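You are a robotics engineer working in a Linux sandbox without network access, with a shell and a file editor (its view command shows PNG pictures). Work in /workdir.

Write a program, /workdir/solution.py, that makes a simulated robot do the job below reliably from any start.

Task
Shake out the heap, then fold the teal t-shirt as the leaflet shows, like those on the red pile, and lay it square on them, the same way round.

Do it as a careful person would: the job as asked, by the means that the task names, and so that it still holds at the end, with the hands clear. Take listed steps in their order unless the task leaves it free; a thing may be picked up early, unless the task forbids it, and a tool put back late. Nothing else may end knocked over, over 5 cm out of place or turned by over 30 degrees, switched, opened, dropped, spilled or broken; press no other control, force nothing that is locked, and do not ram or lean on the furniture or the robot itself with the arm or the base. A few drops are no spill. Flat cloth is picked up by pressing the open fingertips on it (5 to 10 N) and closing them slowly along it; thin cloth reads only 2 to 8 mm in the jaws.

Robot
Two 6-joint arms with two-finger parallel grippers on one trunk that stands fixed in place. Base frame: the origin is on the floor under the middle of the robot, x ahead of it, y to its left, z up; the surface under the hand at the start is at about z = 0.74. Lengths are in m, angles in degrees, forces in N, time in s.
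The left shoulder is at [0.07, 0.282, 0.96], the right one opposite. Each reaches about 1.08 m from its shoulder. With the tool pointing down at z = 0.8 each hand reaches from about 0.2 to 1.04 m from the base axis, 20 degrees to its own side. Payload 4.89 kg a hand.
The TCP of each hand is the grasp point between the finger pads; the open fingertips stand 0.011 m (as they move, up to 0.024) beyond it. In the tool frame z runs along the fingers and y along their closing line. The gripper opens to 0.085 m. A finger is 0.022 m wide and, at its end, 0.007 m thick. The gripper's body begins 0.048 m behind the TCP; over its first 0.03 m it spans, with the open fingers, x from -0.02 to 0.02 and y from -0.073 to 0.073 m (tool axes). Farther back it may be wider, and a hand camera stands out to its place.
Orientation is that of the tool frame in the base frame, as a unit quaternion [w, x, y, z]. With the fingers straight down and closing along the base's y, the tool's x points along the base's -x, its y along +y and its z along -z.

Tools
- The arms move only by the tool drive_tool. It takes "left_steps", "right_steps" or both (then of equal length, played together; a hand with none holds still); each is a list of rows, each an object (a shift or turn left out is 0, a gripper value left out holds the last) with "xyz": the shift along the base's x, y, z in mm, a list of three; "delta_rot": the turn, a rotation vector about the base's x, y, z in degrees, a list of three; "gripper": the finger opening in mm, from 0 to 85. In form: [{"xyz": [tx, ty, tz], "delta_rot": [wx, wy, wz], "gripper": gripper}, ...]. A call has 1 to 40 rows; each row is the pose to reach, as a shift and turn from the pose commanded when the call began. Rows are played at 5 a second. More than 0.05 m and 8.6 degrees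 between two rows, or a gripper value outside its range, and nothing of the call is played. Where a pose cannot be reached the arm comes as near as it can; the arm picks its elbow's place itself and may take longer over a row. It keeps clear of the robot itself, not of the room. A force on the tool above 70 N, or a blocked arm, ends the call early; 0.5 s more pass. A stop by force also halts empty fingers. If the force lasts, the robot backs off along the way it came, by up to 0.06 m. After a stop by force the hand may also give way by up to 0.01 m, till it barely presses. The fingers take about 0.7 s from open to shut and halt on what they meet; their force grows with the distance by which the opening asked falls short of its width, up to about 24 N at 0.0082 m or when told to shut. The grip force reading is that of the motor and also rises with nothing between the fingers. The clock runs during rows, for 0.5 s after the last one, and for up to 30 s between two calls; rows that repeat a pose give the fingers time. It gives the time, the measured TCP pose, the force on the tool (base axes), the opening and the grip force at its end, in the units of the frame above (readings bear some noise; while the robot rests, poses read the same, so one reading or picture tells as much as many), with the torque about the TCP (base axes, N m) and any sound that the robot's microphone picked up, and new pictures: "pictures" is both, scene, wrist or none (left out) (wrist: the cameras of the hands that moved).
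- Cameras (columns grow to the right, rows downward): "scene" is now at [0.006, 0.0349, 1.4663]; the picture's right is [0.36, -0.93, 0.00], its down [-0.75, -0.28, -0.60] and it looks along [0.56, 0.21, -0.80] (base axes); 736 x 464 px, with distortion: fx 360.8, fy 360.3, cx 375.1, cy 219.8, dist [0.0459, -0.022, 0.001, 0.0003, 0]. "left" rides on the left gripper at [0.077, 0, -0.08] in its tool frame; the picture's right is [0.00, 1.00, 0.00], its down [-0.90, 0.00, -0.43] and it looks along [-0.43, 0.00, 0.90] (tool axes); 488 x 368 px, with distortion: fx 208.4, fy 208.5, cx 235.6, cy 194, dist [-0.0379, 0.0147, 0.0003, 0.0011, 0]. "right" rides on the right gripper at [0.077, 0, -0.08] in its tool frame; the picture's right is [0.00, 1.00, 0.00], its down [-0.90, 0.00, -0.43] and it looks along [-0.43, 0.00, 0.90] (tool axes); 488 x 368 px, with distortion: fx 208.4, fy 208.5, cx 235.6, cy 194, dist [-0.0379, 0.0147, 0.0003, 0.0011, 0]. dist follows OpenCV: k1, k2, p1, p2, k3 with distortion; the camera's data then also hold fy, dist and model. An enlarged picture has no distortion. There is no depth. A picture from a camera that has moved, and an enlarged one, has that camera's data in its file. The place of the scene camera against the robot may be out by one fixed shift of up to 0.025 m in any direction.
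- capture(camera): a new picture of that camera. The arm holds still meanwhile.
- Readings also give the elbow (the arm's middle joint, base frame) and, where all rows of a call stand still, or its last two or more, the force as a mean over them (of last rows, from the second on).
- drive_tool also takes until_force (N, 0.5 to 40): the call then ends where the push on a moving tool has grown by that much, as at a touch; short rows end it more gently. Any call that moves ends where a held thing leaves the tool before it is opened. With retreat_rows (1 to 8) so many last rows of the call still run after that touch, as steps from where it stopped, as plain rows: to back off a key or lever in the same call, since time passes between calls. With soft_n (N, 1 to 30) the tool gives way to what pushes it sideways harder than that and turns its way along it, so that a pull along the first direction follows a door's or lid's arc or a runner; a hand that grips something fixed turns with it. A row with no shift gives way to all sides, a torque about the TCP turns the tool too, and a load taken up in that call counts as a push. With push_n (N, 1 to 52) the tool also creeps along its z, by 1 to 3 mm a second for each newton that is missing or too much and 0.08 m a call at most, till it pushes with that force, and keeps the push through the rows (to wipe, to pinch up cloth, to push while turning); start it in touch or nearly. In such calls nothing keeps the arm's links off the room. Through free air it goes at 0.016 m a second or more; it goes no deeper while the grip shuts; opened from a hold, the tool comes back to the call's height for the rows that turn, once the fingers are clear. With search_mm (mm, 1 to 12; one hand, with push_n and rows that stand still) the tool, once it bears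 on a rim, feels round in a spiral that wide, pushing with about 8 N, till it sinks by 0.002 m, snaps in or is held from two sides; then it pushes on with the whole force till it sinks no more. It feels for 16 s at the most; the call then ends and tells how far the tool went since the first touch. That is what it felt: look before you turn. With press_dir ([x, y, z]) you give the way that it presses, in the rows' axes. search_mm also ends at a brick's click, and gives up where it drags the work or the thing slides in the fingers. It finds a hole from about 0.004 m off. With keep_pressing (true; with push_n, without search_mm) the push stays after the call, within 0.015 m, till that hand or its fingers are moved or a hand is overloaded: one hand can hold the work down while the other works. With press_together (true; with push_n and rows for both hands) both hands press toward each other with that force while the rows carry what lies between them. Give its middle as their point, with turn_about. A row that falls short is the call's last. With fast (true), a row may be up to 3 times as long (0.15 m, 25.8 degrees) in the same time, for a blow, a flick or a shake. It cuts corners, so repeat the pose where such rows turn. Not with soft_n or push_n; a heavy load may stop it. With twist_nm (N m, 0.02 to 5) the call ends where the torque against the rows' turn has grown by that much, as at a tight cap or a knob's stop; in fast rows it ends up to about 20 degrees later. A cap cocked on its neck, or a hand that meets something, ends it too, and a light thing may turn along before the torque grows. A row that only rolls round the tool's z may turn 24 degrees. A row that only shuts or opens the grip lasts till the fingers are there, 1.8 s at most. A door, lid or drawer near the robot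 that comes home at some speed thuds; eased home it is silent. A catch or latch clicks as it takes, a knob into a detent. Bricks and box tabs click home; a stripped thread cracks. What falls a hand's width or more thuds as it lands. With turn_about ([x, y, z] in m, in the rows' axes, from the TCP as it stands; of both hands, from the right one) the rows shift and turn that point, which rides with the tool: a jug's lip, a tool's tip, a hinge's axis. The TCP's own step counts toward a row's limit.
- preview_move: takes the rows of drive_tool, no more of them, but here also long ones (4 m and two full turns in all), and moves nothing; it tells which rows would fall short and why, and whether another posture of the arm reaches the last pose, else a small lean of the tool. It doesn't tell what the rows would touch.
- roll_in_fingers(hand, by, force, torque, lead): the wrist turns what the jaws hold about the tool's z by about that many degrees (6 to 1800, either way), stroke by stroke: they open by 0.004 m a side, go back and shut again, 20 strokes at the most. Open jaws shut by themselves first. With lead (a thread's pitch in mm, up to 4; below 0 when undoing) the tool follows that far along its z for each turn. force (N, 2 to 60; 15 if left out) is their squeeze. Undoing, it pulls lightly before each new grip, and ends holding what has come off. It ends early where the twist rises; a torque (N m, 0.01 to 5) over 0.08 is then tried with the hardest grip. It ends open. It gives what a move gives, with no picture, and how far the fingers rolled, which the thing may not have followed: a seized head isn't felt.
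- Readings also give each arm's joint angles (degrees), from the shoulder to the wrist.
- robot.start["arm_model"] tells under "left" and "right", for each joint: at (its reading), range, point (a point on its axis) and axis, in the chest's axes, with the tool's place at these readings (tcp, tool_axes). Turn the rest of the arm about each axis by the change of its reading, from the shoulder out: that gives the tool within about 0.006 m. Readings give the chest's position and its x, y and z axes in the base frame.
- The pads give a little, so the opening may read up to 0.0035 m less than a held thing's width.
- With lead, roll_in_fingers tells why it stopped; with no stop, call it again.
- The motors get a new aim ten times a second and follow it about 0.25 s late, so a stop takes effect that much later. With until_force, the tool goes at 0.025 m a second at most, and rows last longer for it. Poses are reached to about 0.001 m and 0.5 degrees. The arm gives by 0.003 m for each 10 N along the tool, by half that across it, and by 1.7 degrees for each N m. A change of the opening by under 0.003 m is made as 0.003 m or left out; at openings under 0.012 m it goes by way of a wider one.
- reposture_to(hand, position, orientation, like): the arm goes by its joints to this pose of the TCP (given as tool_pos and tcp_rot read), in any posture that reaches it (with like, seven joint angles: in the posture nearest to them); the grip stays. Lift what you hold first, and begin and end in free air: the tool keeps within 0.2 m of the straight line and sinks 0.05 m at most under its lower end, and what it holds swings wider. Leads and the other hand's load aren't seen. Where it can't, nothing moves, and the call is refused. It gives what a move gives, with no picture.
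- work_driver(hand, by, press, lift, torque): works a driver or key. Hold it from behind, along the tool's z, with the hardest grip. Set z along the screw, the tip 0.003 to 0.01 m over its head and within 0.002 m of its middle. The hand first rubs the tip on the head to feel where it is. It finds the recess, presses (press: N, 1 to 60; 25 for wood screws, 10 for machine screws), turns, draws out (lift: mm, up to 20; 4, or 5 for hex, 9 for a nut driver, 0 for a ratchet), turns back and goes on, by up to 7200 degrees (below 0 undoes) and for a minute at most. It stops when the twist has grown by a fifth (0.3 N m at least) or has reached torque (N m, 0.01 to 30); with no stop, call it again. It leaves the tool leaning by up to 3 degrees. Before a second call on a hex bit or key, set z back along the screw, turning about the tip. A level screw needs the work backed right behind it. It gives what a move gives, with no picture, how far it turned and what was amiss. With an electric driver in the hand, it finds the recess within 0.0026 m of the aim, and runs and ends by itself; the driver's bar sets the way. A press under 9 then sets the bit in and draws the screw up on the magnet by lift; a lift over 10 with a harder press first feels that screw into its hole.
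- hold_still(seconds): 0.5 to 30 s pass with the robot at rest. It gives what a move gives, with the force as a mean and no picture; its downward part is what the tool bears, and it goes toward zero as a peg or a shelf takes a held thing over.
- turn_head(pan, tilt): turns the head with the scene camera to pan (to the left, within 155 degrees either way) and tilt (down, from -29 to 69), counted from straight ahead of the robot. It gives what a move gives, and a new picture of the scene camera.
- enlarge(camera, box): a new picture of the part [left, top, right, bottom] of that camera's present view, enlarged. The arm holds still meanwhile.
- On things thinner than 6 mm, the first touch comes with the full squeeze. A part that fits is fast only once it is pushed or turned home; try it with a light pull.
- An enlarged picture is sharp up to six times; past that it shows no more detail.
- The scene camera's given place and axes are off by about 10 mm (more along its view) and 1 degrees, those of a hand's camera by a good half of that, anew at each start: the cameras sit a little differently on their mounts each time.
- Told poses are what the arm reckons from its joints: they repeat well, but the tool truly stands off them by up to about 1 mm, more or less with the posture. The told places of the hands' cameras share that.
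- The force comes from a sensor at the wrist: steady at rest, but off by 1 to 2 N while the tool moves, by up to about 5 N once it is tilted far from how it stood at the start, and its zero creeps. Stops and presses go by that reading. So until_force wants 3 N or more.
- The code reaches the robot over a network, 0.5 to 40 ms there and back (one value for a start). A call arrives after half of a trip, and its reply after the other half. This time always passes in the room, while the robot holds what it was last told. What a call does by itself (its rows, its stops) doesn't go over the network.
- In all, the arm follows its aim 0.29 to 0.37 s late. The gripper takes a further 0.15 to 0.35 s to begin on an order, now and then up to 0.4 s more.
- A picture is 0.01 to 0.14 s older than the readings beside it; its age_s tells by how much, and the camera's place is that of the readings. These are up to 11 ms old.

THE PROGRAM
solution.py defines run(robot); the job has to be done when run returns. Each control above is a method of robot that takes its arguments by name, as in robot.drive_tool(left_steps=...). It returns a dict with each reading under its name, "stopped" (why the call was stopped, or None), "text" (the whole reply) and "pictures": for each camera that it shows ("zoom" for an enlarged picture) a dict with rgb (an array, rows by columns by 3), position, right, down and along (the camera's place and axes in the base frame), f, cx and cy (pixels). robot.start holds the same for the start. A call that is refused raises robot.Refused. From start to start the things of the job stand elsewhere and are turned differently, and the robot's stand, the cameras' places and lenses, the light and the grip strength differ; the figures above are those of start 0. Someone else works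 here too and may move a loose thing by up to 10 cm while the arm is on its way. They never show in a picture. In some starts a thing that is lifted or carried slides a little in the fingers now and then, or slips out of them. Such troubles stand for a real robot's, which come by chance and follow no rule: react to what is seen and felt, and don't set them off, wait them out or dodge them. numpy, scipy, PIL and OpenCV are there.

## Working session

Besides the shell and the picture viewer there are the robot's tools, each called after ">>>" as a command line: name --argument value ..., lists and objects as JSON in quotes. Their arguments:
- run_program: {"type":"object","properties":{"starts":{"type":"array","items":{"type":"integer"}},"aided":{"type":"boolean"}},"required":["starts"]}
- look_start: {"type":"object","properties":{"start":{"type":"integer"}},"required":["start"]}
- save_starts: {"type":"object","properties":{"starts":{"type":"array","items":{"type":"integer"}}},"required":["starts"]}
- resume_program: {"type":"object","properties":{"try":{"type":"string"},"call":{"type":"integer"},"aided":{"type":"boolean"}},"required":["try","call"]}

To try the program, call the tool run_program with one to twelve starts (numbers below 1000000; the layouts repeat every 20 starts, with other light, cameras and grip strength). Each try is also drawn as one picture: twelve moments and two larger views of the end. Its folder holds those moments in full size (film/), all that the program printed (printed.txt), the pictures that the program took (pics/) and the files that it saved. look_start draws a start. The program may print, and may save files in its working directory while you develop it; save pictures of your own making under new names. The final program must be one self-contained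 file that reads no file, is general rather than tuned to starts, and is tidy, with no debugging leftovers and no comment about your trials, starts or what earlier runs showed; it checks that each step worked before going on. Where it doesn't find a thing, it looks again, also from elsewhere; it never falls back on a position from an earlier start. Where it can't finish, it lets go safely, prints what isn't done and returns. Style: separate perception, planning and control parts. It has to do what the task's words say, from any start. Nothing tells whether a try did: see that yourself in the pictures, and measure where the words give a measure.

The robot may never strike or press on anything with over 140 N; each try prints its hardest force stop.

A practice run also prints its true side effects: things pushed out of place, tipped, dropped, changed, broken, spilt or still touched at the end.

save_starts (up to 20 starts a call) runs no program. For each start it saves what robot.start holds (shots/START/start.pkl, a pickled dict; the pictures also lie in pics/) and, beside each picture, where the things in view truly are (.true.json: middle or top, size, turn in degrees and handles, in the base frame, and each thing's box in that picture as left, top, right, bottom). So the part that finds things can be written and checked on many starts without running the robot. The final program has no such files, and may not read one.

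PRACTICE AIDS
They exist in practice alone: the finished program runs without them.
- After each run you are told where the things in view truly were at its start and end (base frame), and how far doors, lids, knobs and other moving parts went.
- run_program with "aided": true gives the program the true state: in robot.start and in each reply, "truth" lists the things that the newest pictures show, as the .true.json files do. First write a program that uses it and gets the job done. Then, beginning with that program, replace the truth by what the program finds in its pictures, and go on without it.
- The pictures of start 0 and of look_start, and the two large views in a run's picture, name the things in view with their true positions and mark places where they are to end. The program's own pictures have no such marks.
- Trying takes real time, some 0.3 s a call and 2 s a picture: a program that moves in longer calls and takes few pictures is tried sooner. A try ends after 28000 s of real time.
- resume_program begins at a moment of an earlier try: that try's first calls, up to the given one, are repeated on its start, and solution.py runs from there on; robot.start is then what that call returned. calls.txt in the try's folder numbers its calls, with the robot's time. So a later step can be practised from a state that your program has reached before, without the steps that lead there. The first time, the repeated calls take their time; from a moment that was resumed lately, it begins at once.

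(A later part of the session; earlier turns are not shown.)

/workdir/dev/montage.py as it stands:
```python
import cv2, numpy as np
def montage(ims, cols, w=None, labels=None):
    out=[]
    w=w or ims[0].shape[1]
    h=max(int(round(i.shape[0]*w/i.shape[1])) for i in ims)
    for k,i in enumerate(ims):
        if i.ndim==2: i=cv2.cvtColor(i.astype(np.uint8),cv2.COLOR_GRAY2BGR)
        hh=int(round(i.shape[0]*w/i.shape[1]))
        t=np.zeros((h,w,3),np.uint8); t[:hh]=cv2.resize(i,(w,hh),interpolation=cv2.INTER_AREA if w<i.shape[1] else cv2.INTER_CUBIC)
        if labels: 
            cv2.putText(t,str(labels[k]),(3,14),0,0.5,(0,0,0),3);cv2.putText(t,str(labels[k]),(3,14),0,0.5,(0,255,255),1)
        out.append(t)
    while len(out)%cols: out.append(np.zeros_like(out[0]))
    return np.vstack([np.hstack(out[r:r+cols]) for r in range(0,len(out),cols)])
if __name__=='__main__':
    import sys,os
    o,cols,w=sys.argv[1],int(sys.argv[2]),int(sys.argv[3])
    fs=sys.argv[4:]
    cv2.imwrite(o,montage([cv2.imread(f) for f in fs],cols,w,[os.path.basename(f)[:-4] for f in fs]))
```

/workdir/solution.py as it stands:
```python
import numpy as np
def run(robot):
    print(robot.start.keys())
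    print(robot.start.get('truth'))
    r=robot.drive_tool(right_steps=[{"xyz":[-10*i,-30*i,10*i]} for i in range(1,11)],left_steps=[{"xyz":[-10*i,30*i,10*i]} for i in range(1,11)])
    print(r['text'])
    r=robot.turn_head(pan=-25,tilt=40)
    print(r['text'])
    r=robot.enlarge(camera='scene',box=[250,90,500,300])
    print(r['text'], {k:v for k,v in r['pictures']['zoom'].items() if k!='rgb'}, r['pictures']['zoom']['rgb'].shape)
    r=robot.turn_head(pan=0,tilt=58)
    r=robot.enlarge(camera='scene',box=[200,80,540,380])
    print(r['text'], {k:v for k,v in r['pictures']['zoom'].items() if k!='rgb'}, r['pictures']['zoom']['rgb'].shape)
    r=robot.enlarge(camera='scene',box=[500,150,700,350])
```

```bash
cd /workdir; ls -R runs | head -50; cat runs/002_start3/calls.txt; head -c 1800 runs/002_start3/printed.txt; python3 dev/montage.py v/a.png 2 736 runs/002_start3/pics/*.png
```

```text
runs:
002_start3

runs/002_start3:
calls.txt
film
film.png
pics
printed.txt
solution.py

runs/002_start3/film:
00_0s.png
01_0s.png
02_4s.png
03_4s.png
04_4s.png
05_4s.png
06_5s.png
07_5s.png
08_5s.png
09_5s.png
10_5s.png
11_5s.png

runs/002_start3/pics:
000_left.json
000_left.png
000_right.json
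000_right.png
000_scene.json
000_scene.png
002_scene.json
002_scene.png
003_zoom.json
003_zoom.png
004_scene.json
004_scene.png
005_zoom.json
005_zoom.png
006_zoom.json
006_zoom.png
1 2.7 s drive_tool
2 4.0 s turn_head
3 4.0 s enlarge
4 5.3 s turn_head
5 5.4 s enlarge
6 5.4 s enlarge
dict_keys(['stopped', 'text', 'time_s', 'left_tool_pos', 'left_tcp_rot', 'left_ft_force', 'left_ft_torque', 'left_opening', 'left_grip_force', 'left_joint angles', 'left_elbow', 'right_tool_pos', 'right_tcp_rot', 'right_ft_force', 'right_ft_torque', 'right_opening', 'right_grip_force', 'right_joint angles', 'right_elbow', 'chest position', 'chest axes', 'head pan, tilt', 'truth', 'pictures', 'arm_model'])
[{'name': 'teal t-shirt', 'centre': [0.46, 0.047, 0.742], 'corners': [[0.227, 0.212, 0.742], [0.23, -0.121, 0.742], [0.577, -0.205, 0.743], [0.573, 0.3, 0.743]], 'top_z': 0.748, 'own_corners': [[0.23, -0.121, 0.742], [0.227, 0.212, 0.742], [0.573, 0.3, 0.743], [0.577, -0.205, 0.743]], 'lies_open': 1.0, 'neck': [0.663, 0.048, 0.742]}, {'name': 't-shirt leaflet', 'centre': [0.771, -0.389, 0.873], 'size': [0.42, 0.193, 0.265], 'yaw': -95.0, 'tilt': 0, 'foot_top_z': [0.74, 1.005]}, {'name': 'folded red t-shirt', 'centre': [0.354, -0.37, 0.771], 'size': [0.189, 0.229, 0.021], 'yaw': -94.0, 'tilt': 0, 'foot_top_z': [0.761, 0.782]}, {'name': 'folded red t-shirt', 'centre': [0.364, -0.371, 0.75], 'size': [0.189, 0.229, 0.021], 'yaw': -96.0, 'tilt': 0, 'foot_top_z': [0.738, 0.762]}]
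time_s: 2.7
left_tool_pos: [0.5075, 0.5031, 1.1071]
left_tcp_rot: [0.001, 0.0, 1.0, -0.001]
left_ft_force: [-0.3, -0.1, 0.4]
left_ft_torque: [0.01, -0.05, -0.01]
left_opening: 0.0852
left_grip_force: 0.1
left_joint angles: [-27.7, -7.6, 0.0, 102.3, 94.7, 89.8, -27.7]
left_elbow: [0.014, 0.3879, 1.3808]
right_tool_pos: [0.5533, -0.5885, 1.1053]
right_tcp_rot: [0.0, 0.0, 1.0, 0.001]
right_ft_force: [0.1, -0.2, 0.0]
right_ft_torque: [0.03, 0.02, -0.01]
right_opening: 0.0852
right_grip_force: 0.0
right_joint angles: [-33.8, 1.8, 0.0, 93.7, 95.5, 89.9, -33.8]
right_elbow: [0.0749, -0.422, 1.3849]
left jo
```

View /workdir/v/a.png

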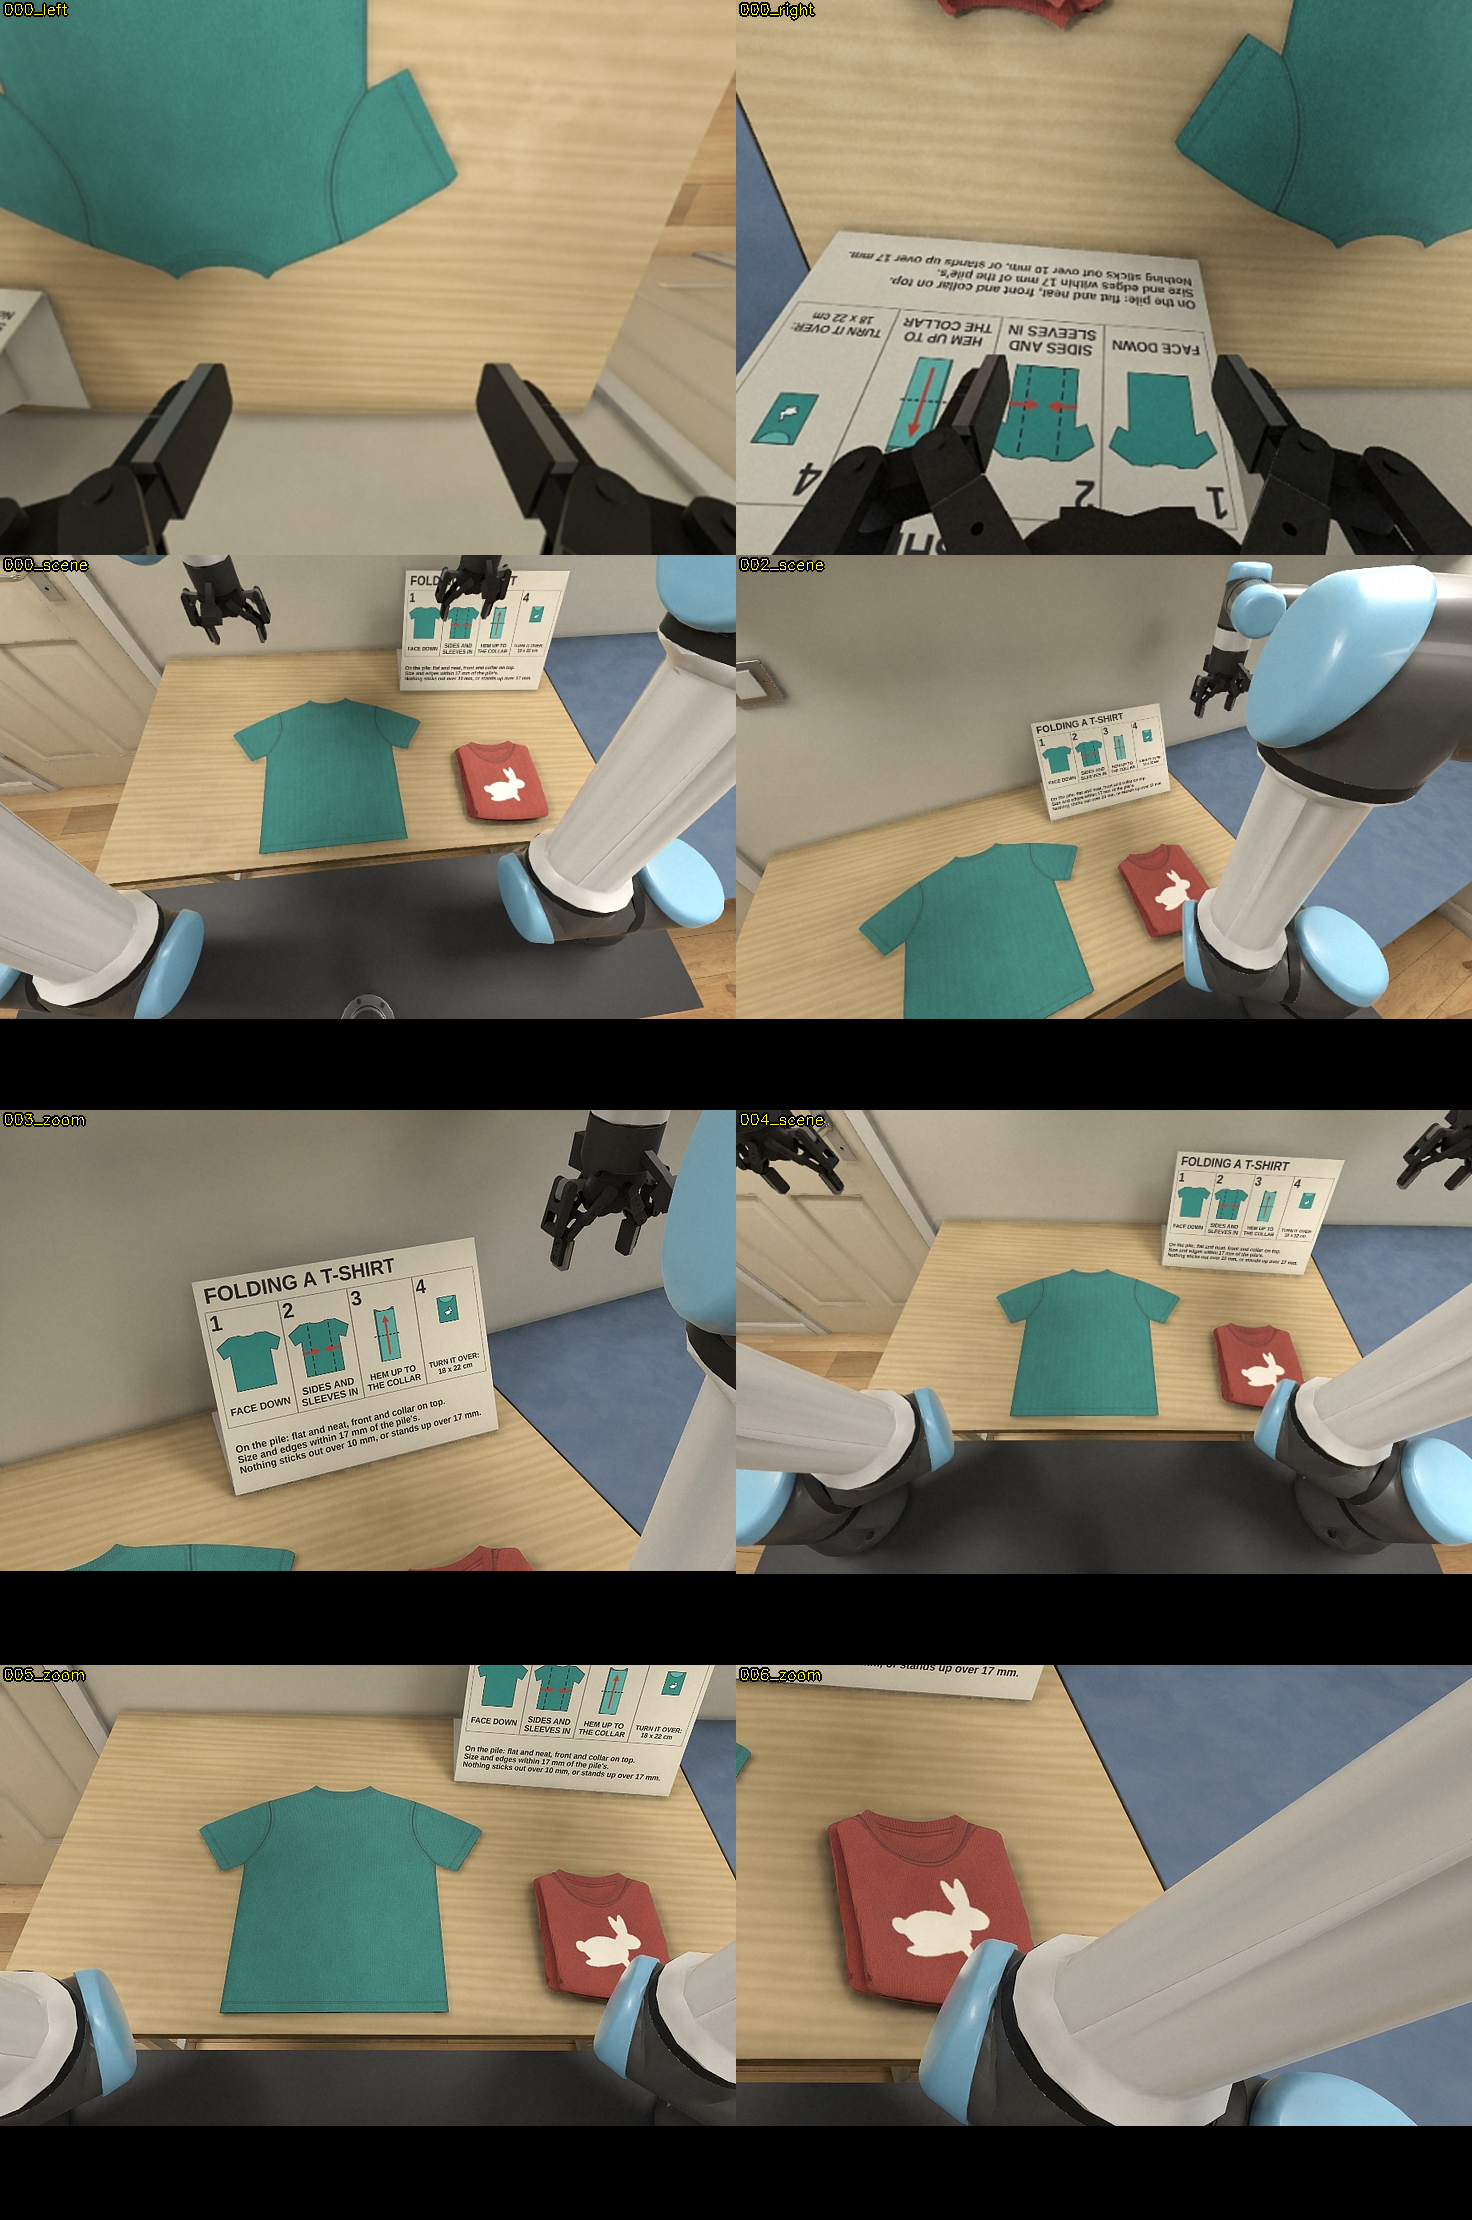

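```bash
cd /workdir; cat > dev/lib.py <<'E'
import time, math
import numpy as np, cv2
from scipy.spatial.transform import Rotation as Rot, Slerp
DOWN = Rot.from_quat([0,1,0,0])
def ori(yaw=0., tilt=0., toward=0.):
    """fingers down, turned by yaw about z; then fingertips swung by tilt toward the azimuth `toward`"""
    a=math.radians(toward)
    return Rot.from_rotvec(math.radians(tilt)*np.array([math.sin(a),-math.cos(a),0]))*Rot.from_euler('z',yaw,degrees=True)*DOWN
class B:
    def __init__(s,robot):
        s.r=robot; s.last=robot.start; s.t0=time.time()
    def pos(s,h): return np.array(s.last[h+'_tool_pos'],float)
    def rot(s,h):
        w,x,y,z=s.last[h+'_tcp_rot']; return Rot.from_quat([x,y,z,w])
    def log(s,tag):
        l=s.last
        print(f"{tag} t={l['time_s']} real={time.time()-s.t0:.0f} stop={l['stopped']}",*[f"{h[0]}:{np.round(l[h+'_tool_pos'],3).tolist()} F{l[h+'_ft_force']} o={l[h+'_opening']*1000:.1f} g={l[h+'_grip_force']}" for h in('left','right')])
        extra=[x for x in l['text'].split('\n') if not x.startswith(('left_','right_','chest','head','time_s','left joints','right joints'))]
        if extra: print('    >>',extra)
    def rows(s,h,poses):
        p0,R0=s.pos(h),s.rot(h); out=[]
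        for p,R,g in poses:
            row={'xyz':((np.array(p)-p0)*1000).tolist(),'delta_rot':(R*R0.inv()).as_rotvec(degrees=True).tolist()}
            if g is not None: row['gripper']=float(g)
            out.append(row)
        return out
    def play(s,tracks,tag='',**kw):
        n=len(next(iter(tracks.values())))
        for i in range(0,n,40):
            s.last=s.r.drive_tool(**{h+'_steps':s.rows(h,t[i:i+40]) for h,t in tracks.items()},**kw)
            if s.last['stopped']: break
        s.log(tag); return s.last
    def tracks(s,ways,step=0.04,dstep=8.0,minrows=1):
        """ways: hand -> list of (p,R,g) waypoints, same length"""
        cur={h:(s.pos(h),s.rot(h)) for h in ways}; out={h:[] for h in ways}
        for k in range(len(next(iter(ways.values())))):
            n=minrows; tg={}
            for h in ways:
                p,R,g=ways[h][k]
                p=cur[h][0] if p is None else np.array(p,float); R=cur[h][1] if R is None else R
                tg[h]=(p,R,g)
                n=max(n,math.ceil(np.linalg.norm(p-cur[h][0])/step-1e-6),math.ceil(np.degrees((R*cur[h][1].inv()).magnitude())/dstep-1e-6))
            for h in ways:
                p,R,g=tg[h]; rv=(R*cur[h][1].inv()).as_rotvec()
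                for i in range(1,n+1):
                    out[h].append((cur[h][0]+(p-cur[h][0])*i/n,Rot.from_rotvec(rv*i/n)*cur[h][1],g))
                cur[h]=(p,R)
        return out
    def go(s,tag='go',step=0.045,dstep=8.0,minrows=1,kw={},**ways):
        ways={h:(w if isinstance(w,list) else [w]) for h,w in ways.items()}
        return s.play(s.tracks(ways,step,dstep,minrows),tag,**kw)
    def grip(s,tag,seq,kw={},hands=('left','right')):
        return s.play({h:[(s.pos(h),s.rot(h),g) for g in seq] for h in hands},tag,**kw)
    def zoom(s,pt,half=0.15,cam=None):
        pic=cam or s.scene
        d=np.array(pt)-pic['position']; z=d@pic['along']
        u=pic['cx']+pic['f']*(d@pic['right'])/z; v=pic['cy']+pic['f']*(d@pic['down'])/z; w=pic['f']*half/z
        r=s.r.enlarge(camera='scene',box=[int(max(0,u-w)),int(max(0,v-w*.63)),int(min(735,u+w)),int(min(463,v+w*.63))])
        return r
    def head(s,pan,tilt):
        s.last=s.r.turn_head(pan=pan,tilt=tilt); s.scene=s.last['pictures']['scene']; return s.last
    def truth(s,r,name='teal'):
        for t in r.get('truth',[]):
            if t['name'].startswith(name): return t
E
cat > dev/e1.py <<'E'
def run(robot):
    b=B(robot)
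    t=b.truth(robot.start); c=np.array(t['own_corners'])
    b.head(0,58)
    hemL=c[1]; tipL=c[2]
    pL=np.array([tipL[0]-0.03,tipL[1]-0.035,0]); pR=np.array([hemL[0]+0.02,hemL[1]-0.015,0])
    Z=lambda p,z:np.array([p[0],p[1],z])
    b.go('over',left=(Z(pL,0.80),ori(0),35),right=(Z(pR,0.80),ori(0),35))
    b.go('near',left=(Z(pL,0.775),ori(0),35),right=(Z(pR,0.775),ori(0),35),kw=dict(pictures='both'))
    b.go('touch',left=(Z(pL,0.745),ori(0),35),kw=dict(until_force=4))
    b.go('touch',right=(Z(pR,0.745),ori(0),35),kw=dict(until_force=4))
    b.grip('pinch',[35,35,30,25,20,15,10,5,0,0,0],kw=dict(push_n=7,pictures='both'))
    b.go('lift',left=(b.pos('left')+[0,-0.02,0.03],None,None),right=(b.pos('right')+[0,-0.01,0.02],None,None),kw=dict(pictures='both'),step=0.01)
    y0=t['neck'][1]+0.09
    L=[];R=[]
    for a in np.linspace(40,175,12):
        a=math.radians(a)
        L.append(([pL[0],y0+(pL[1]-y0)*math.cos(a),0.758+0.8*(pL[1]-y0)*math.sin(a)],None,None))
        R.append(([pR[0],y0+(pR[1]-y0)*math.cos(a),0.758+0.8*(pR[1]-y0)*math.sin(a)],None,None))
    b.go('fold',left=L[:5],right=R[:5],kw=dict(pictures='both'))
    b.go('fold',left=L[5:],right=R[5:],kw=dict(pictures='both'))
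    b.grip('open',[30,30,30])
    b.go('up',left=(b.pos('left')+[0,0,0.1],None,None),right=(b.pos('right')+[0,0,0.1],None,None),kw=dict(pictures='wrist'))
    b.go('away',left=([0.5,0.45,1.05],None,None),right=([0.45,-0.35,1.05],None,None))
    print(b.truth(b.zoom(t['centre'],0.45)))
E
cat dev/lib.py dev/e1.py > solution.py
```

```text
(no output)
```

>>> run_program --starts '[3]' --aided true

```text
start 3: the program ran to its end; ended at 27 s after 13 calls; force stops 0; side effects: none; picture: runs/003_start3/film.png
truly, at the start (base frame, m): teal t-shirt middle [0.46, 0.047, 0.742], its own corners (two of the hem, then the upper outer ends) [[0.23, -0.121, 0.742], [0.227, 0.212, 0.742], [0.573, 0.3, 0.743], [0.577, -0.205, 0.743]], the middle of its top edge [0.663, 0.048, 0.742], 100% lying open; t-shirt leaflet middle [0.771, -0.389, 0.873], turned -95.0 degrees; folded red t-shirt middle [0.354, -0.37, 0.771], turned -94.0 degrees; folded red t-shirt middle [0.364, -0.371, 0.75], turned -96.0 degrees
truly, at the end (base frame, m): teal t-shirt middle [0.459, 0.024, 0.745], its own corners (two of the hem, then the upper outer ends) [[0.23, -0.104, 0.742], [0.226, 0.07, 0.759], [0.569, 0.04, 0.762], [0.577, -0.184, 0.742]], the middle of its top edge [0.66, 0.069, 0.742], 73% lying open; folded red t-shirt middle [0.354, -0.37, 0.771], turned -94.0 degrees; folded red t-shirt middle [0.364, -0.371, 0.75], turned -96.0 degrees; t-shirt leaflet middle [0.771, -0.389, 0.873], turned -95.0 degrees
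[0.543, 0.265, 0.8] F[-0.1, -0.4, 0.4] o=35.5 g=0.1 r:[0.246, 0.197, 0.8] F[0.2, -0.4, 0.0] o=34.8 g=0.0
near t=5.9 real=11 stop=None l:[0.543, 0.265, 0.775] F[-0.1, 0.0, 0.8] o=35.5 g=0.2 r:[0.248, 0.197, 0.775] F[0.2, -0.3, 0.0] o=34.8 g=0.1
touch t=7.3 real=22 stop=stopped in row 1 (left hand): the force on the tool changed by as much as was asked; the commanded pose now lies on the row's line, as far along as the tool got l:[0.543, 0.265, 0.766] F[-0.9, 0.0, 2.5] o=35.5 g=0.1 r:[0.248, 0.197, 0.775] F[0.1, 0.0, 0.3] o=34.8 g=0.2
    >> ["stopped in row 1 (left hand): the force on the tool changed by as much as was asked; the commanded pose now lies on the row's line, as far along as the tool got"]
touch t=8.7 real=35 stop=stopped in row 1 (right hand): the force on the tool changed by as much as was asked; the commanded pose now lies on the row's line, as far along as the tool got l:[0.543, 0.265, 0.766] F[-0.2, 0.1, 1.4] o=35.5 g=0.3 r:[0.248, 0.197, 0.765] F[0.0, -0.8, 2.2] o=34.8 g=0.2
    >> ["stopped in row 1 (right hand): the force on the tool changed by as much as was asked; the commanded pose now lies on the row's line, as far along as the tool got"]
pinch t=13.6 real=72 stop=None l:[0.544, 0.265, 0.766] F[0.3, -0.1, 7.4] o=2.9 g=35.5 r:[0.248, 0.197, 0.766] F[0.1, -1.1, 5.2] o=3.6 g=35.5
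lift t=15.1 real=90 stop=None l:[0.542, 0.245, 0.794] F[-0.8, 0.0, -0.3] o=2.9 g=35.6 r:[0.248, 0.187, 0.784] F[0.2, 0.1, 0.2] o=3.6 g=36.2
fold t=16.8 real=111 stop=None l:[0.544, 0.14, 0.859] F[-0.5, 0.0, -0.2] o=2.9 g=35.6 r:[0.246, 0.139, 0.806] F[0.4, 0.0, 0.1] o=3.6 g=35.8
fold t=18.9 real=133 stop=None l:[0.543, 0.012, 0.769] F[-2.0, 2.0, 7.9] o=2.9 g=35.9 r:[0.248, 0.081, 0.768] F[0.0, 2.4, 13.7] o=3.6 g=35.7
open t=22.2 real=176 stop=None l:[0.542, 0.012, 0.771] F[-0.3, -0.4, 0.9] o=29.5 g=0.1 r:[0.249, 0.082, 0.77] F[0.3, -0.6, 0.2] o=30.5 g=0.1
up t=23.5 real=193 stop=None l:[0.543, 0.012, 0.867] F[-0.3, -0.2, -0.1] o=29.5 g=0.0 r:[0.247, 0.079, 0.863] F[0.3, -0.5, -0.1] o=30.5 g=0.1
away t=26.6 real=199 stop=None l:[0.499, 0.45, 1.05] F[-0.5, -0.1, 0.2] o=29.5 g=0.1 r:[0.449, -0.35, 1.049] F[0.3, 0.1, 0.0] o=30.5 g=0.1
{'name': 'teal t-shirt', 'centre': [0.459, 0.024, 0.745], 'corners': [[0.23, -0.104, 0.742], [0.577, -0.184, 0.742], [0.675, 0.123, 0.742], [0.23, 0.14, 0.752]], 'top_z': 0.769, 'own_corners': [[0.23, -0.104, 0.742], [0.226, 0.07, 0.759], [0.569, 0.04, 0.762], [0.577, -0.184, 0.742]], 'lies_open': 0.73, 'neck': [0.66, 0.069, 0.742]}
```

```bash
cd /workdir; d=$(ls -d runs/* | tail -1); ls $d/pics/*.png
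```

```text
runs/003_start3/pics/000_left.png
runs/003_start3/pics/000_right.png
runs/003_start3/pics/000_scene.png
runs/003_start3/pics/001_scene.png
runs/003_start3/pics/003_left.png
runs/003_start3/pics/003_right.png
runs/003_start3/pics/003_scene.png
runs/003_start3/pics/006_left.png
runs/003_start3/pics/006_right.png
runs/003_start3/pics/006_scene.png
runs/003_start3/pics/007_left.png
runs/003_start3/pics/007_right.png
runs/003_start3/pics/007_scene.png
runs/003_start3/pics/008_left.png
runs/003_start3/pics/008_right.png
runs/003_start3/pics/008_scene.png
runs/003_start3/pics/009_left.png
runs/003_start3/pics/009_right.png
runs/003_start3/pics/009_scene.png
runs/003_start3/pics/011_left.png
runs/003_start3/pics/011_right.png
runs/003_start3/pics/014_zoom.png
```

```bash
cd /workdir; p=runs/003_start3/pics; python3 dev/montage.py v/a.png 3 520 $p/003_{scene,left,right}.png $p/006_{scene,left,right}.png $p/008_{scene,left,right}.png $p/009_scene.png $p/011_left.png $p/014_zoom.png
```

```text
(no output)
```

View /workdir/v/a.png

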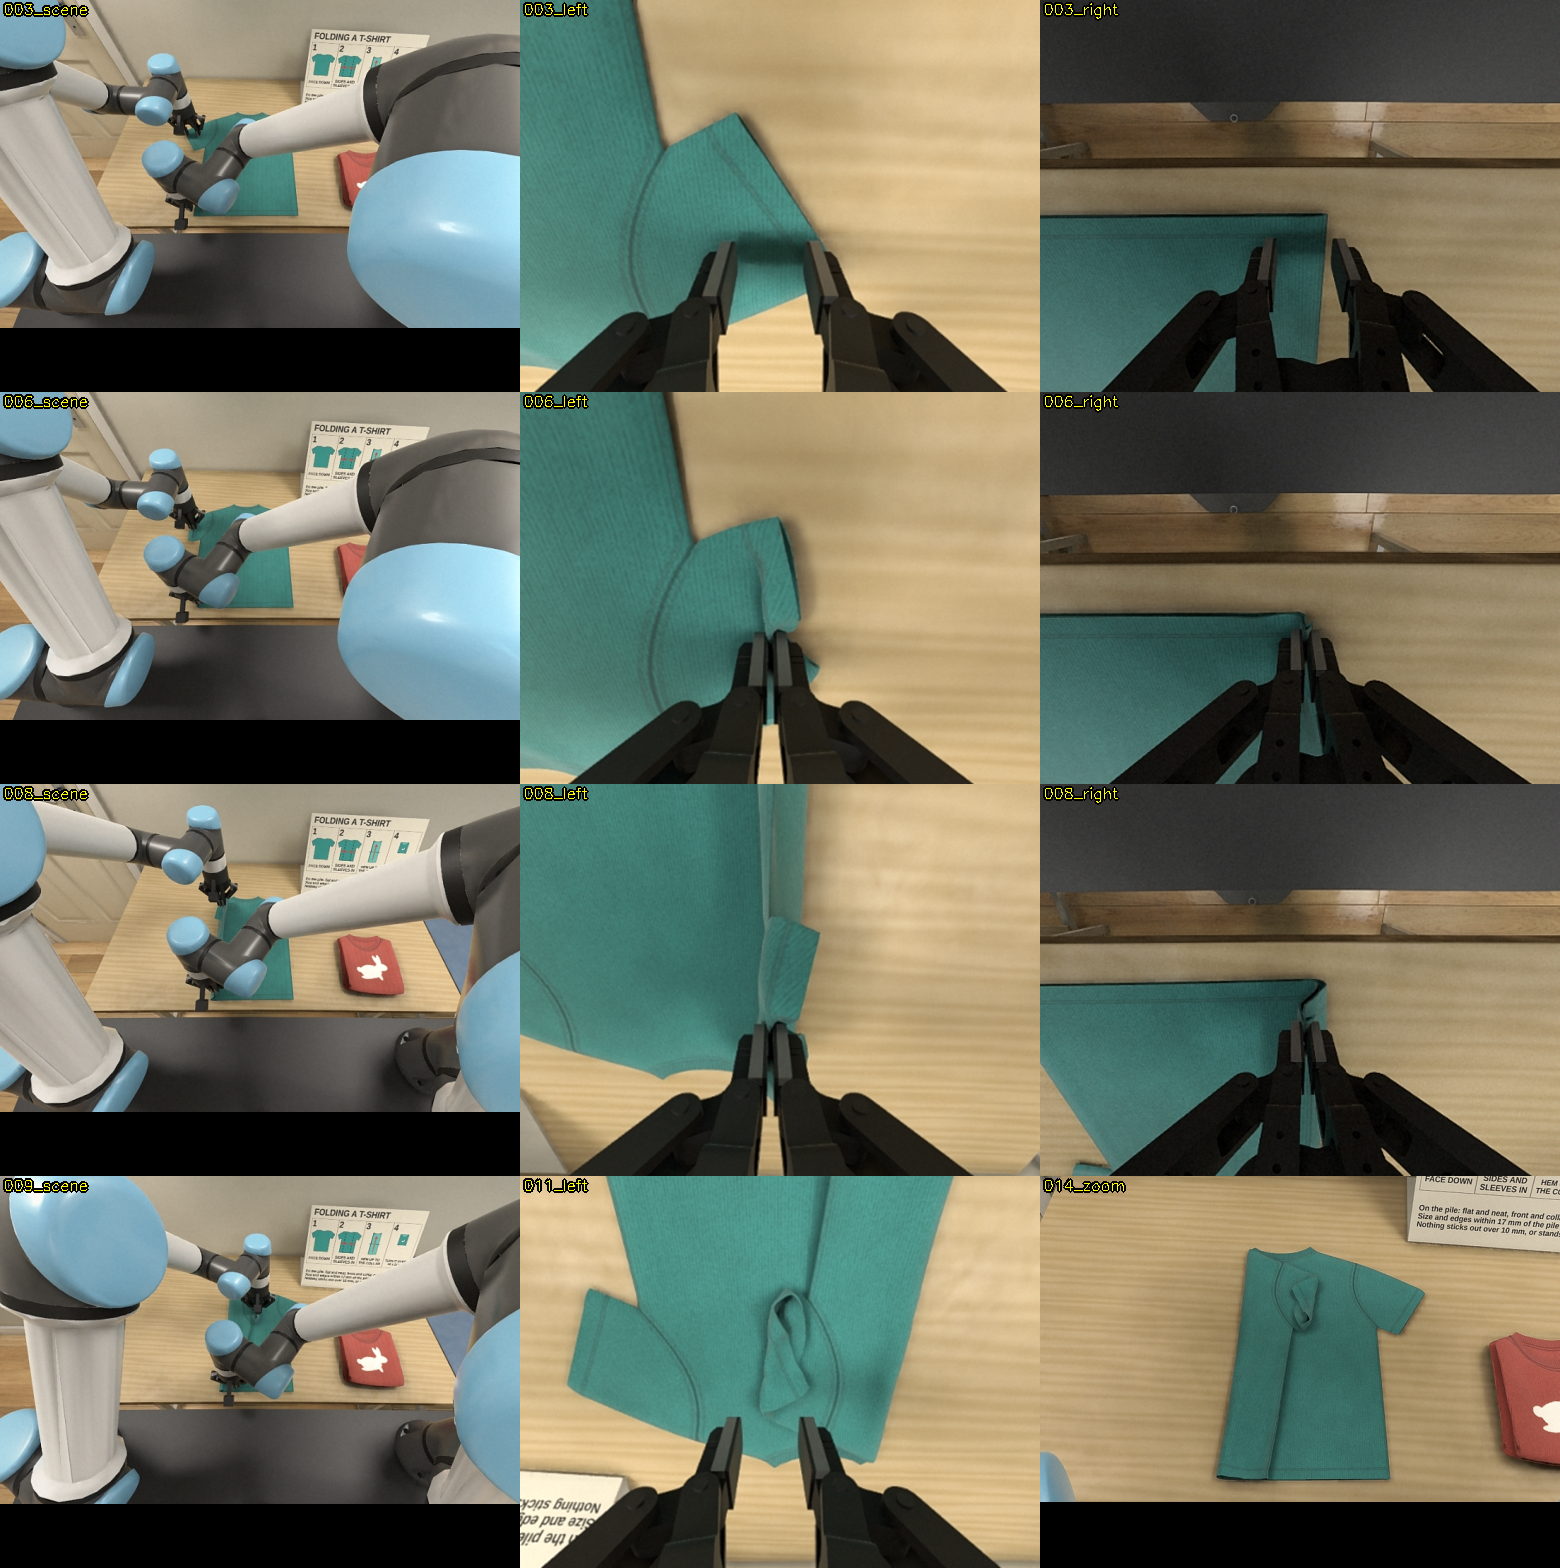

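```bash
cd /workdir; cat > dev/vis.py <<'E'
import json, numpy as np, cv2
def load(path):
    d=json.load(open(path.replace('.png','.json'))); d={k:(np.array(v,float) if isinstance(v,list) else v) for k,v in d.items()}
    d['rgb']=cv2.imread(path)[...,::-1].copy(); return d
def project(pic,P):
    d=np.asarray(P,float)-pic['position']; z=d@pic['along']; x=d@pic['right']/z; y=d@pic['down']/z
    k=pic.get('dist')
    if k is not None:
        r2=x*x+y*y; s=1+k[0]*r2+k[1]*r2*r2+k[4]*r2**3
        x,y=x*s+2*k[2]*x*y+k[3]*(r2+2*x*x),y*s+k[2]*(r2+2*y*y)+2*k[3]*x*y
    return np.stack([pic['cx']+pic['f']*x,pic['cy']+pic.get('fy',pic['f'])*y],-1)
def ortho(pic,x0,x1,y0,y1,z=0.743,res=0.001):
    X,Y=np.meshgrid(np.arange(x1,x0,-res),np.arange(y1,y0,-res),indexing='ij')
    uv=project(pic,np.stack([X,Y,np.full_like(X,z)],-1)).astype(np.float32)
    return cv2.remap(pic['rgb'],uv[...,0],uv[...,1],cv2.INTER_CUBIC)
E
python3 - <<'E'
import sys; sys.path.insert(0,'dev')
from vis import *
p=load('runs/002_start3/pics/005_zoom.png')
o=ortho(p,0.15,0.75,-0.28,0.36)
hsv=cv2.cvtColor(o,cv2.COLOR_RGB2HSV)
m=((hsv[...,0]>60)&(hsv[...,0]<100)&(hsv[...,1]>60)).astype(np.uint8)
c=max(cv2.findContours(m,0,1)[0],key=len)
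a=cv2.approxPolyDP(c,2.5,True)[:,0].astype(float)
P=np.stack([0.75-a[:,1]/1000,0.36-a[:,0]/1000],1)
print(P.round(3).tolist())
T=np.array([[0.23, -0.121], [0.227, 0.212], [0.573, 0.3], [0.577, -0.205]])
Q=np.array([P[np.argmin(np.linalg.norm(P-t,axis=1))] for t in T]); print(Q-T)
S=np.array([[0,-.1665],[0,.1665],[.3465,.2525],[.3465,-.2525]])
H=cv2.getPerspectiveTransform(Q.astype(np.float32),S.astype(np.float32))
print(cv2.perspectiveTransform(P[None],H)[0].round(3).tolist())
p=load('shots/0/pics/000_right.png')
o2=ortho(p,0.479-.15,0.479+.15,-0.232-.16,-0.232+.16,0.78,0.0005)
cv2.imwrite('v/a.png',np.hstack([o,o2[:600]])[...,::-1])
E
```

```text
[[0.568, 0.334], [0.558, 0.332], [0.475, 0.278], [0.488, 0.243], [0.483, 0.238], [0.217, 0.235], [0.219, -0.109], [0.482, -0.106], [0.487, -0.11], [0.474, -0.146], [0.556, -0.197], [0.563, -0.199], [0.572, -0.191], [0.621, -0.106], [0.659, -0.013], [0.676, 0.011], [0.662, 0.044], [0.661, 0.076], [0.666, 0.103], [0.677, 0.123], [0.661, 0.145], [0.632, 0.223], [0.578, 0.323]]
[[-0.011  0.012]
 [-0.01   0.023]
 [ 0.005  0.023]
 [-0.005  0.014]]
[[0.337, 0.263], [0.327, 0.261], [0.247, 0.209], [0.26, 0.175], [0.255, 0.17], [0.0, 0.167], [0.0, -0.167], [0.256, -0.166], [0.261, -0.17], [0.249, -0.206], [0.331, -0.258], [0.338, -0.26], [0.346, -0.252], [0.394, -0.168], [0.431, -0.075], [0.447, -0.052], [0.433, -0.019], [0.431, 0.013], [0.436, 0.039], [0.446, 0.059], [0.43, 0.08], [0.401, 0.156], [0.347, 0.252]]
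```

View /workdir/v/a.png

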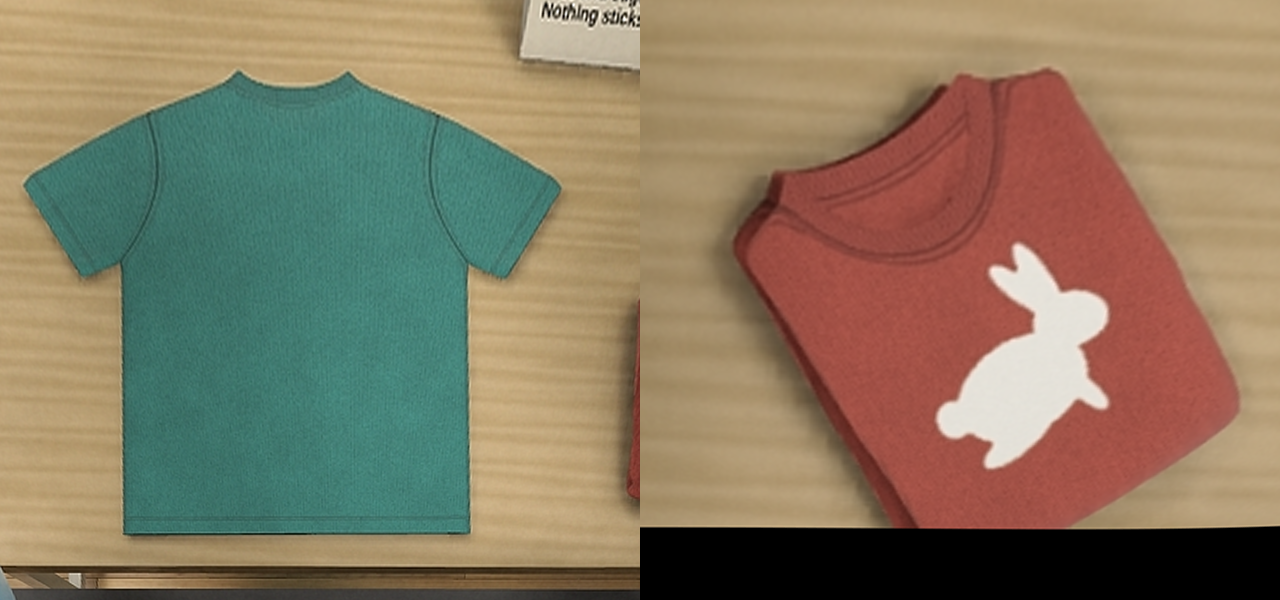

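```bash
cd /workdir; cat >> dev/lib.py <<'E'
TABLE=0.74; TIP=0.024
def unit(v): v=np.array(v,float); return v/np.linalg.norm(v)
def az(v): return math.degrees(math.atan2(v[1],v[0]))
def wrap(a,c=0,p=360): return (a-c+p/2)%p-p/2+c
def v3(p,z): return np.array([p[0],p[1],z],float)
def tcp(tip,R): return np.array(tip,float)-R.apply([0,0,TIP])
def tipof(b,h): return b.pos(h)+b.rot(h).apply([0,0,TIP])
def yaw_for(n,near):
    return wrap(az(n)-90,near,180)
def pinch(b,g,w=30,force=7,pics='wrist',h0=0.012,seq=None):
    """g: hand -> (tip xy, R)"""
    b.go('over',**{h:(tcp(v3(p,0.80),R),R,w) for h,(p,R) in g.items()})
    b.go('near',**{h:(tcp(v3(p,TABLE+h0),R),R,w) for h,(p,R) in g.items()})
    b.grip('pinch',seq or [w,w,w,w*.7,w*.4,0,0],kw=dict(push_n=force,press_dir=[0,0,-1],pictures=pics),hands=list(g))
def park(b):
    b.go('park',left=([0.45,0.42,1.0],ori(0),None),right=([0.45,-0.42,1.0],ori(0),None),step=0.1,dstep=20,kw=dict(fast=True))
def look(b,c,half=0.42):
    t=b.truth(b.zoom(c,half)); print(t); return t
E
cat > dev/e2.py <<'E'
def fit(S,Q):
    S=np.array(S);Q=np.array(Q)[:,:2]; s=S-S.mean(0);q=Q-Q.mean(0)
    a=math.atan2((s[:,0]*q[:,1]-s[:,1]*q[:,0]).sum(),(s*q).sum()); M=np.array([[math.cos(a),-math.sin(a)],[math.sin(a),math.cos(a)]])
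    return Q.mean(0)-M@S.mean(0),M
def side(b,o,M,s,V):
    far,near=('left','right') if s>0 else ('right','left')
    w=V['w'];d=V['d'];half=V['half']
    E={far:(np.array([0.30,s*0.239]),np.array([-0.516,s*0.857])),near:(np.array([0.018,s*0.1665]),np.array([0,s*1.]))}
    g={};
    for h,(e,n) in E.items():
        g[h]=(o+M@(e+n*(w/2-d)),ori(yaw_for(M@n,0)))
    pinch(b,g,w,h0=V['h0'])
    ways={h:[] for h in E}
    for h,(e,n) in E.items():
        m=e-n*d; L=abs(m[1])-half; p0=tipof(b,h)[:2]
        y0=yaw_for(M@n,0); y1=yaw_for(M@(n*[1,-1]),0)
        inn=M@np.array([0,-s])
        for f,z,tl in [(0.15,0.3,0),(0.35,0.62,0.2),(0.5,0.75,0.45),(0.7,0.6,0.7),(0.88,0.3,0.9),(1,0,1)]:
            n1=M@(n*[1,-1])
            R=ori(y0+(y1-y0)*f,V['tilt']*tl,az(-n1))
            ways[h].append((tcp(v3(p0+inn*(2*L*f),TABLE+z*L+0.016*f),R),R,None))
    b.go('fold',**ways,step=0.03,kw=dict(pictures='both'))
    ways={h:[(None,None,20),(None,None,20),(None,None,20),(b.pos(h)-b.rot(h).apply([0,0,0.04]),None,20),(b.pos(h)-b.rot(h).apply([0,0,0.04])+[0,0,0.08],None,20)] for h in E}
    b.go('release',**ways,step=0.03)
def hemfold(b,o,M,V):
    w=V['w2'];d=V['d2']; u=M@[1,0]
    g={'left':(o+M@[d-w/2,0.06],ori(az(u)-90)),'right':(o+M@[d-w/2,-0.06],ori(az(u)+90))}
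    pinch(b,g,w,h0=V['h0']+0.004)
    L=V['hem']/2-d; ways={h:[] for h in g}
    for h in g:
        p0=tipof(b,h)[:2]
        for f,z,tl in [(0.15,0.28,0),(0.35,0.6,0.2),(0.5,0.72,0.45),(0.7,0.55,0.7),(0.88,0.25,0.9),(1,0,1)]:
            R=ori(az(u)+(-90 if h=='left' else 90),V['tilt']*tl,az(-u))
            ways[h].append((tcp(v3(p0+u*(2*L*f),TABLE+z*L+0.025*f),R),R,None))
    b.go('fold',**ways,step=0.035,kw=dict(pictures='both'))
    ways={h:[(None,None,25),(None,None,25),(None,None,25),(b.pos(h)-b.rot(h).apply([0,0,0.04]),None,25),(b.pos(h)-b.rot(h).apply([0,0,0.04])+[0,0,0.08],None,25)] for h in g}
    b.go('release',**ways,step=0.03)
def flat(b,t,V):
    S=[[0,-.1665],[0,.1665],[.3465,.2525],[.3465,-.2525]]
    o,M=fit(S,t['own_corners']); c0=t['centre']
    side(b,o,M,1,V); park(b); t=look(b,c0); c=t['own_corners']
    o,M=fit([S[0],S[3],[0.434,0]],[c[0],c[3],t['neck']])
    side(b,o,M,-1,V); park(b); t=look(b,c0); c=np.array(t['own_corners'])
    o,M=fit([[0,0],[0.434,0]],[(c[0]+c[1])/2,t['neck']])
    hemfold(b,o,M,V); park(b); look(b,c0,0.3)
def heap(b,t):
    c=np.array(t['centre'])
    b.go('over',left=([c[0],c[1],0.92],ori(0),50),right=([0.45,-0.42,1.05],ori(0),None),kw=dict(pictures='wrist'))
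    b.go('down',left=([c[0],c[1],0.80],ori(0),50),kw=dict(pictures='wrist'))
    b.grip('close',[0],hands=['left'],kw=dict(pictures='wrist'))
    b.go('lift',left=[([c[0],c[1],1.1],None,None),([0.55,0.15,1.30],None,None)],kw=dict(pictures='both'))
    b.head(15,30); look(b,[0.55,0.15,1.05],0.5)
    b.go('turn',left=(None,ori(-90),None),dstep=20)
    look(b,[0.55,0.15,1.05],0.5)
    b.go('lay',left=[([0.5,0.0,1.15],None,None),([0.5,0.5,0.80],None,None)])
    b.head(15,58); look(b,[0.5,0.2,0.75],0.5)
def run(robot):
    b=B(robot); t=b.truth(robot.start); b.head(0,58)
    k=round(t['centre'][1],3)
    if t['lies_open']<0.5: return heap(b,t)
    V=dict(w=30,d=14,half=0.088,tilt=40,h0=0.008,w2=34,d2=18,hem=0.43)
    if k==0.058: V.update(w=24,d=10,tilt=25,w2=40,d2=24)
    if k==0.06: V.update(w=36,d=20,tilt=50,w2=30,d2=14)
    for q in('w','w2'): V[q]=V[q]/1000
    for q in('d','d2'): V[q]=V[q]/1000
    flat(b,t,V)
E
sed -i 's/pinch(b,g,w,h0/pinch(b,g,w*1000,h0/' dev/e2.py
cat dev/lib.py dev/e2.py > solution.py
```

```text
(no output)
```

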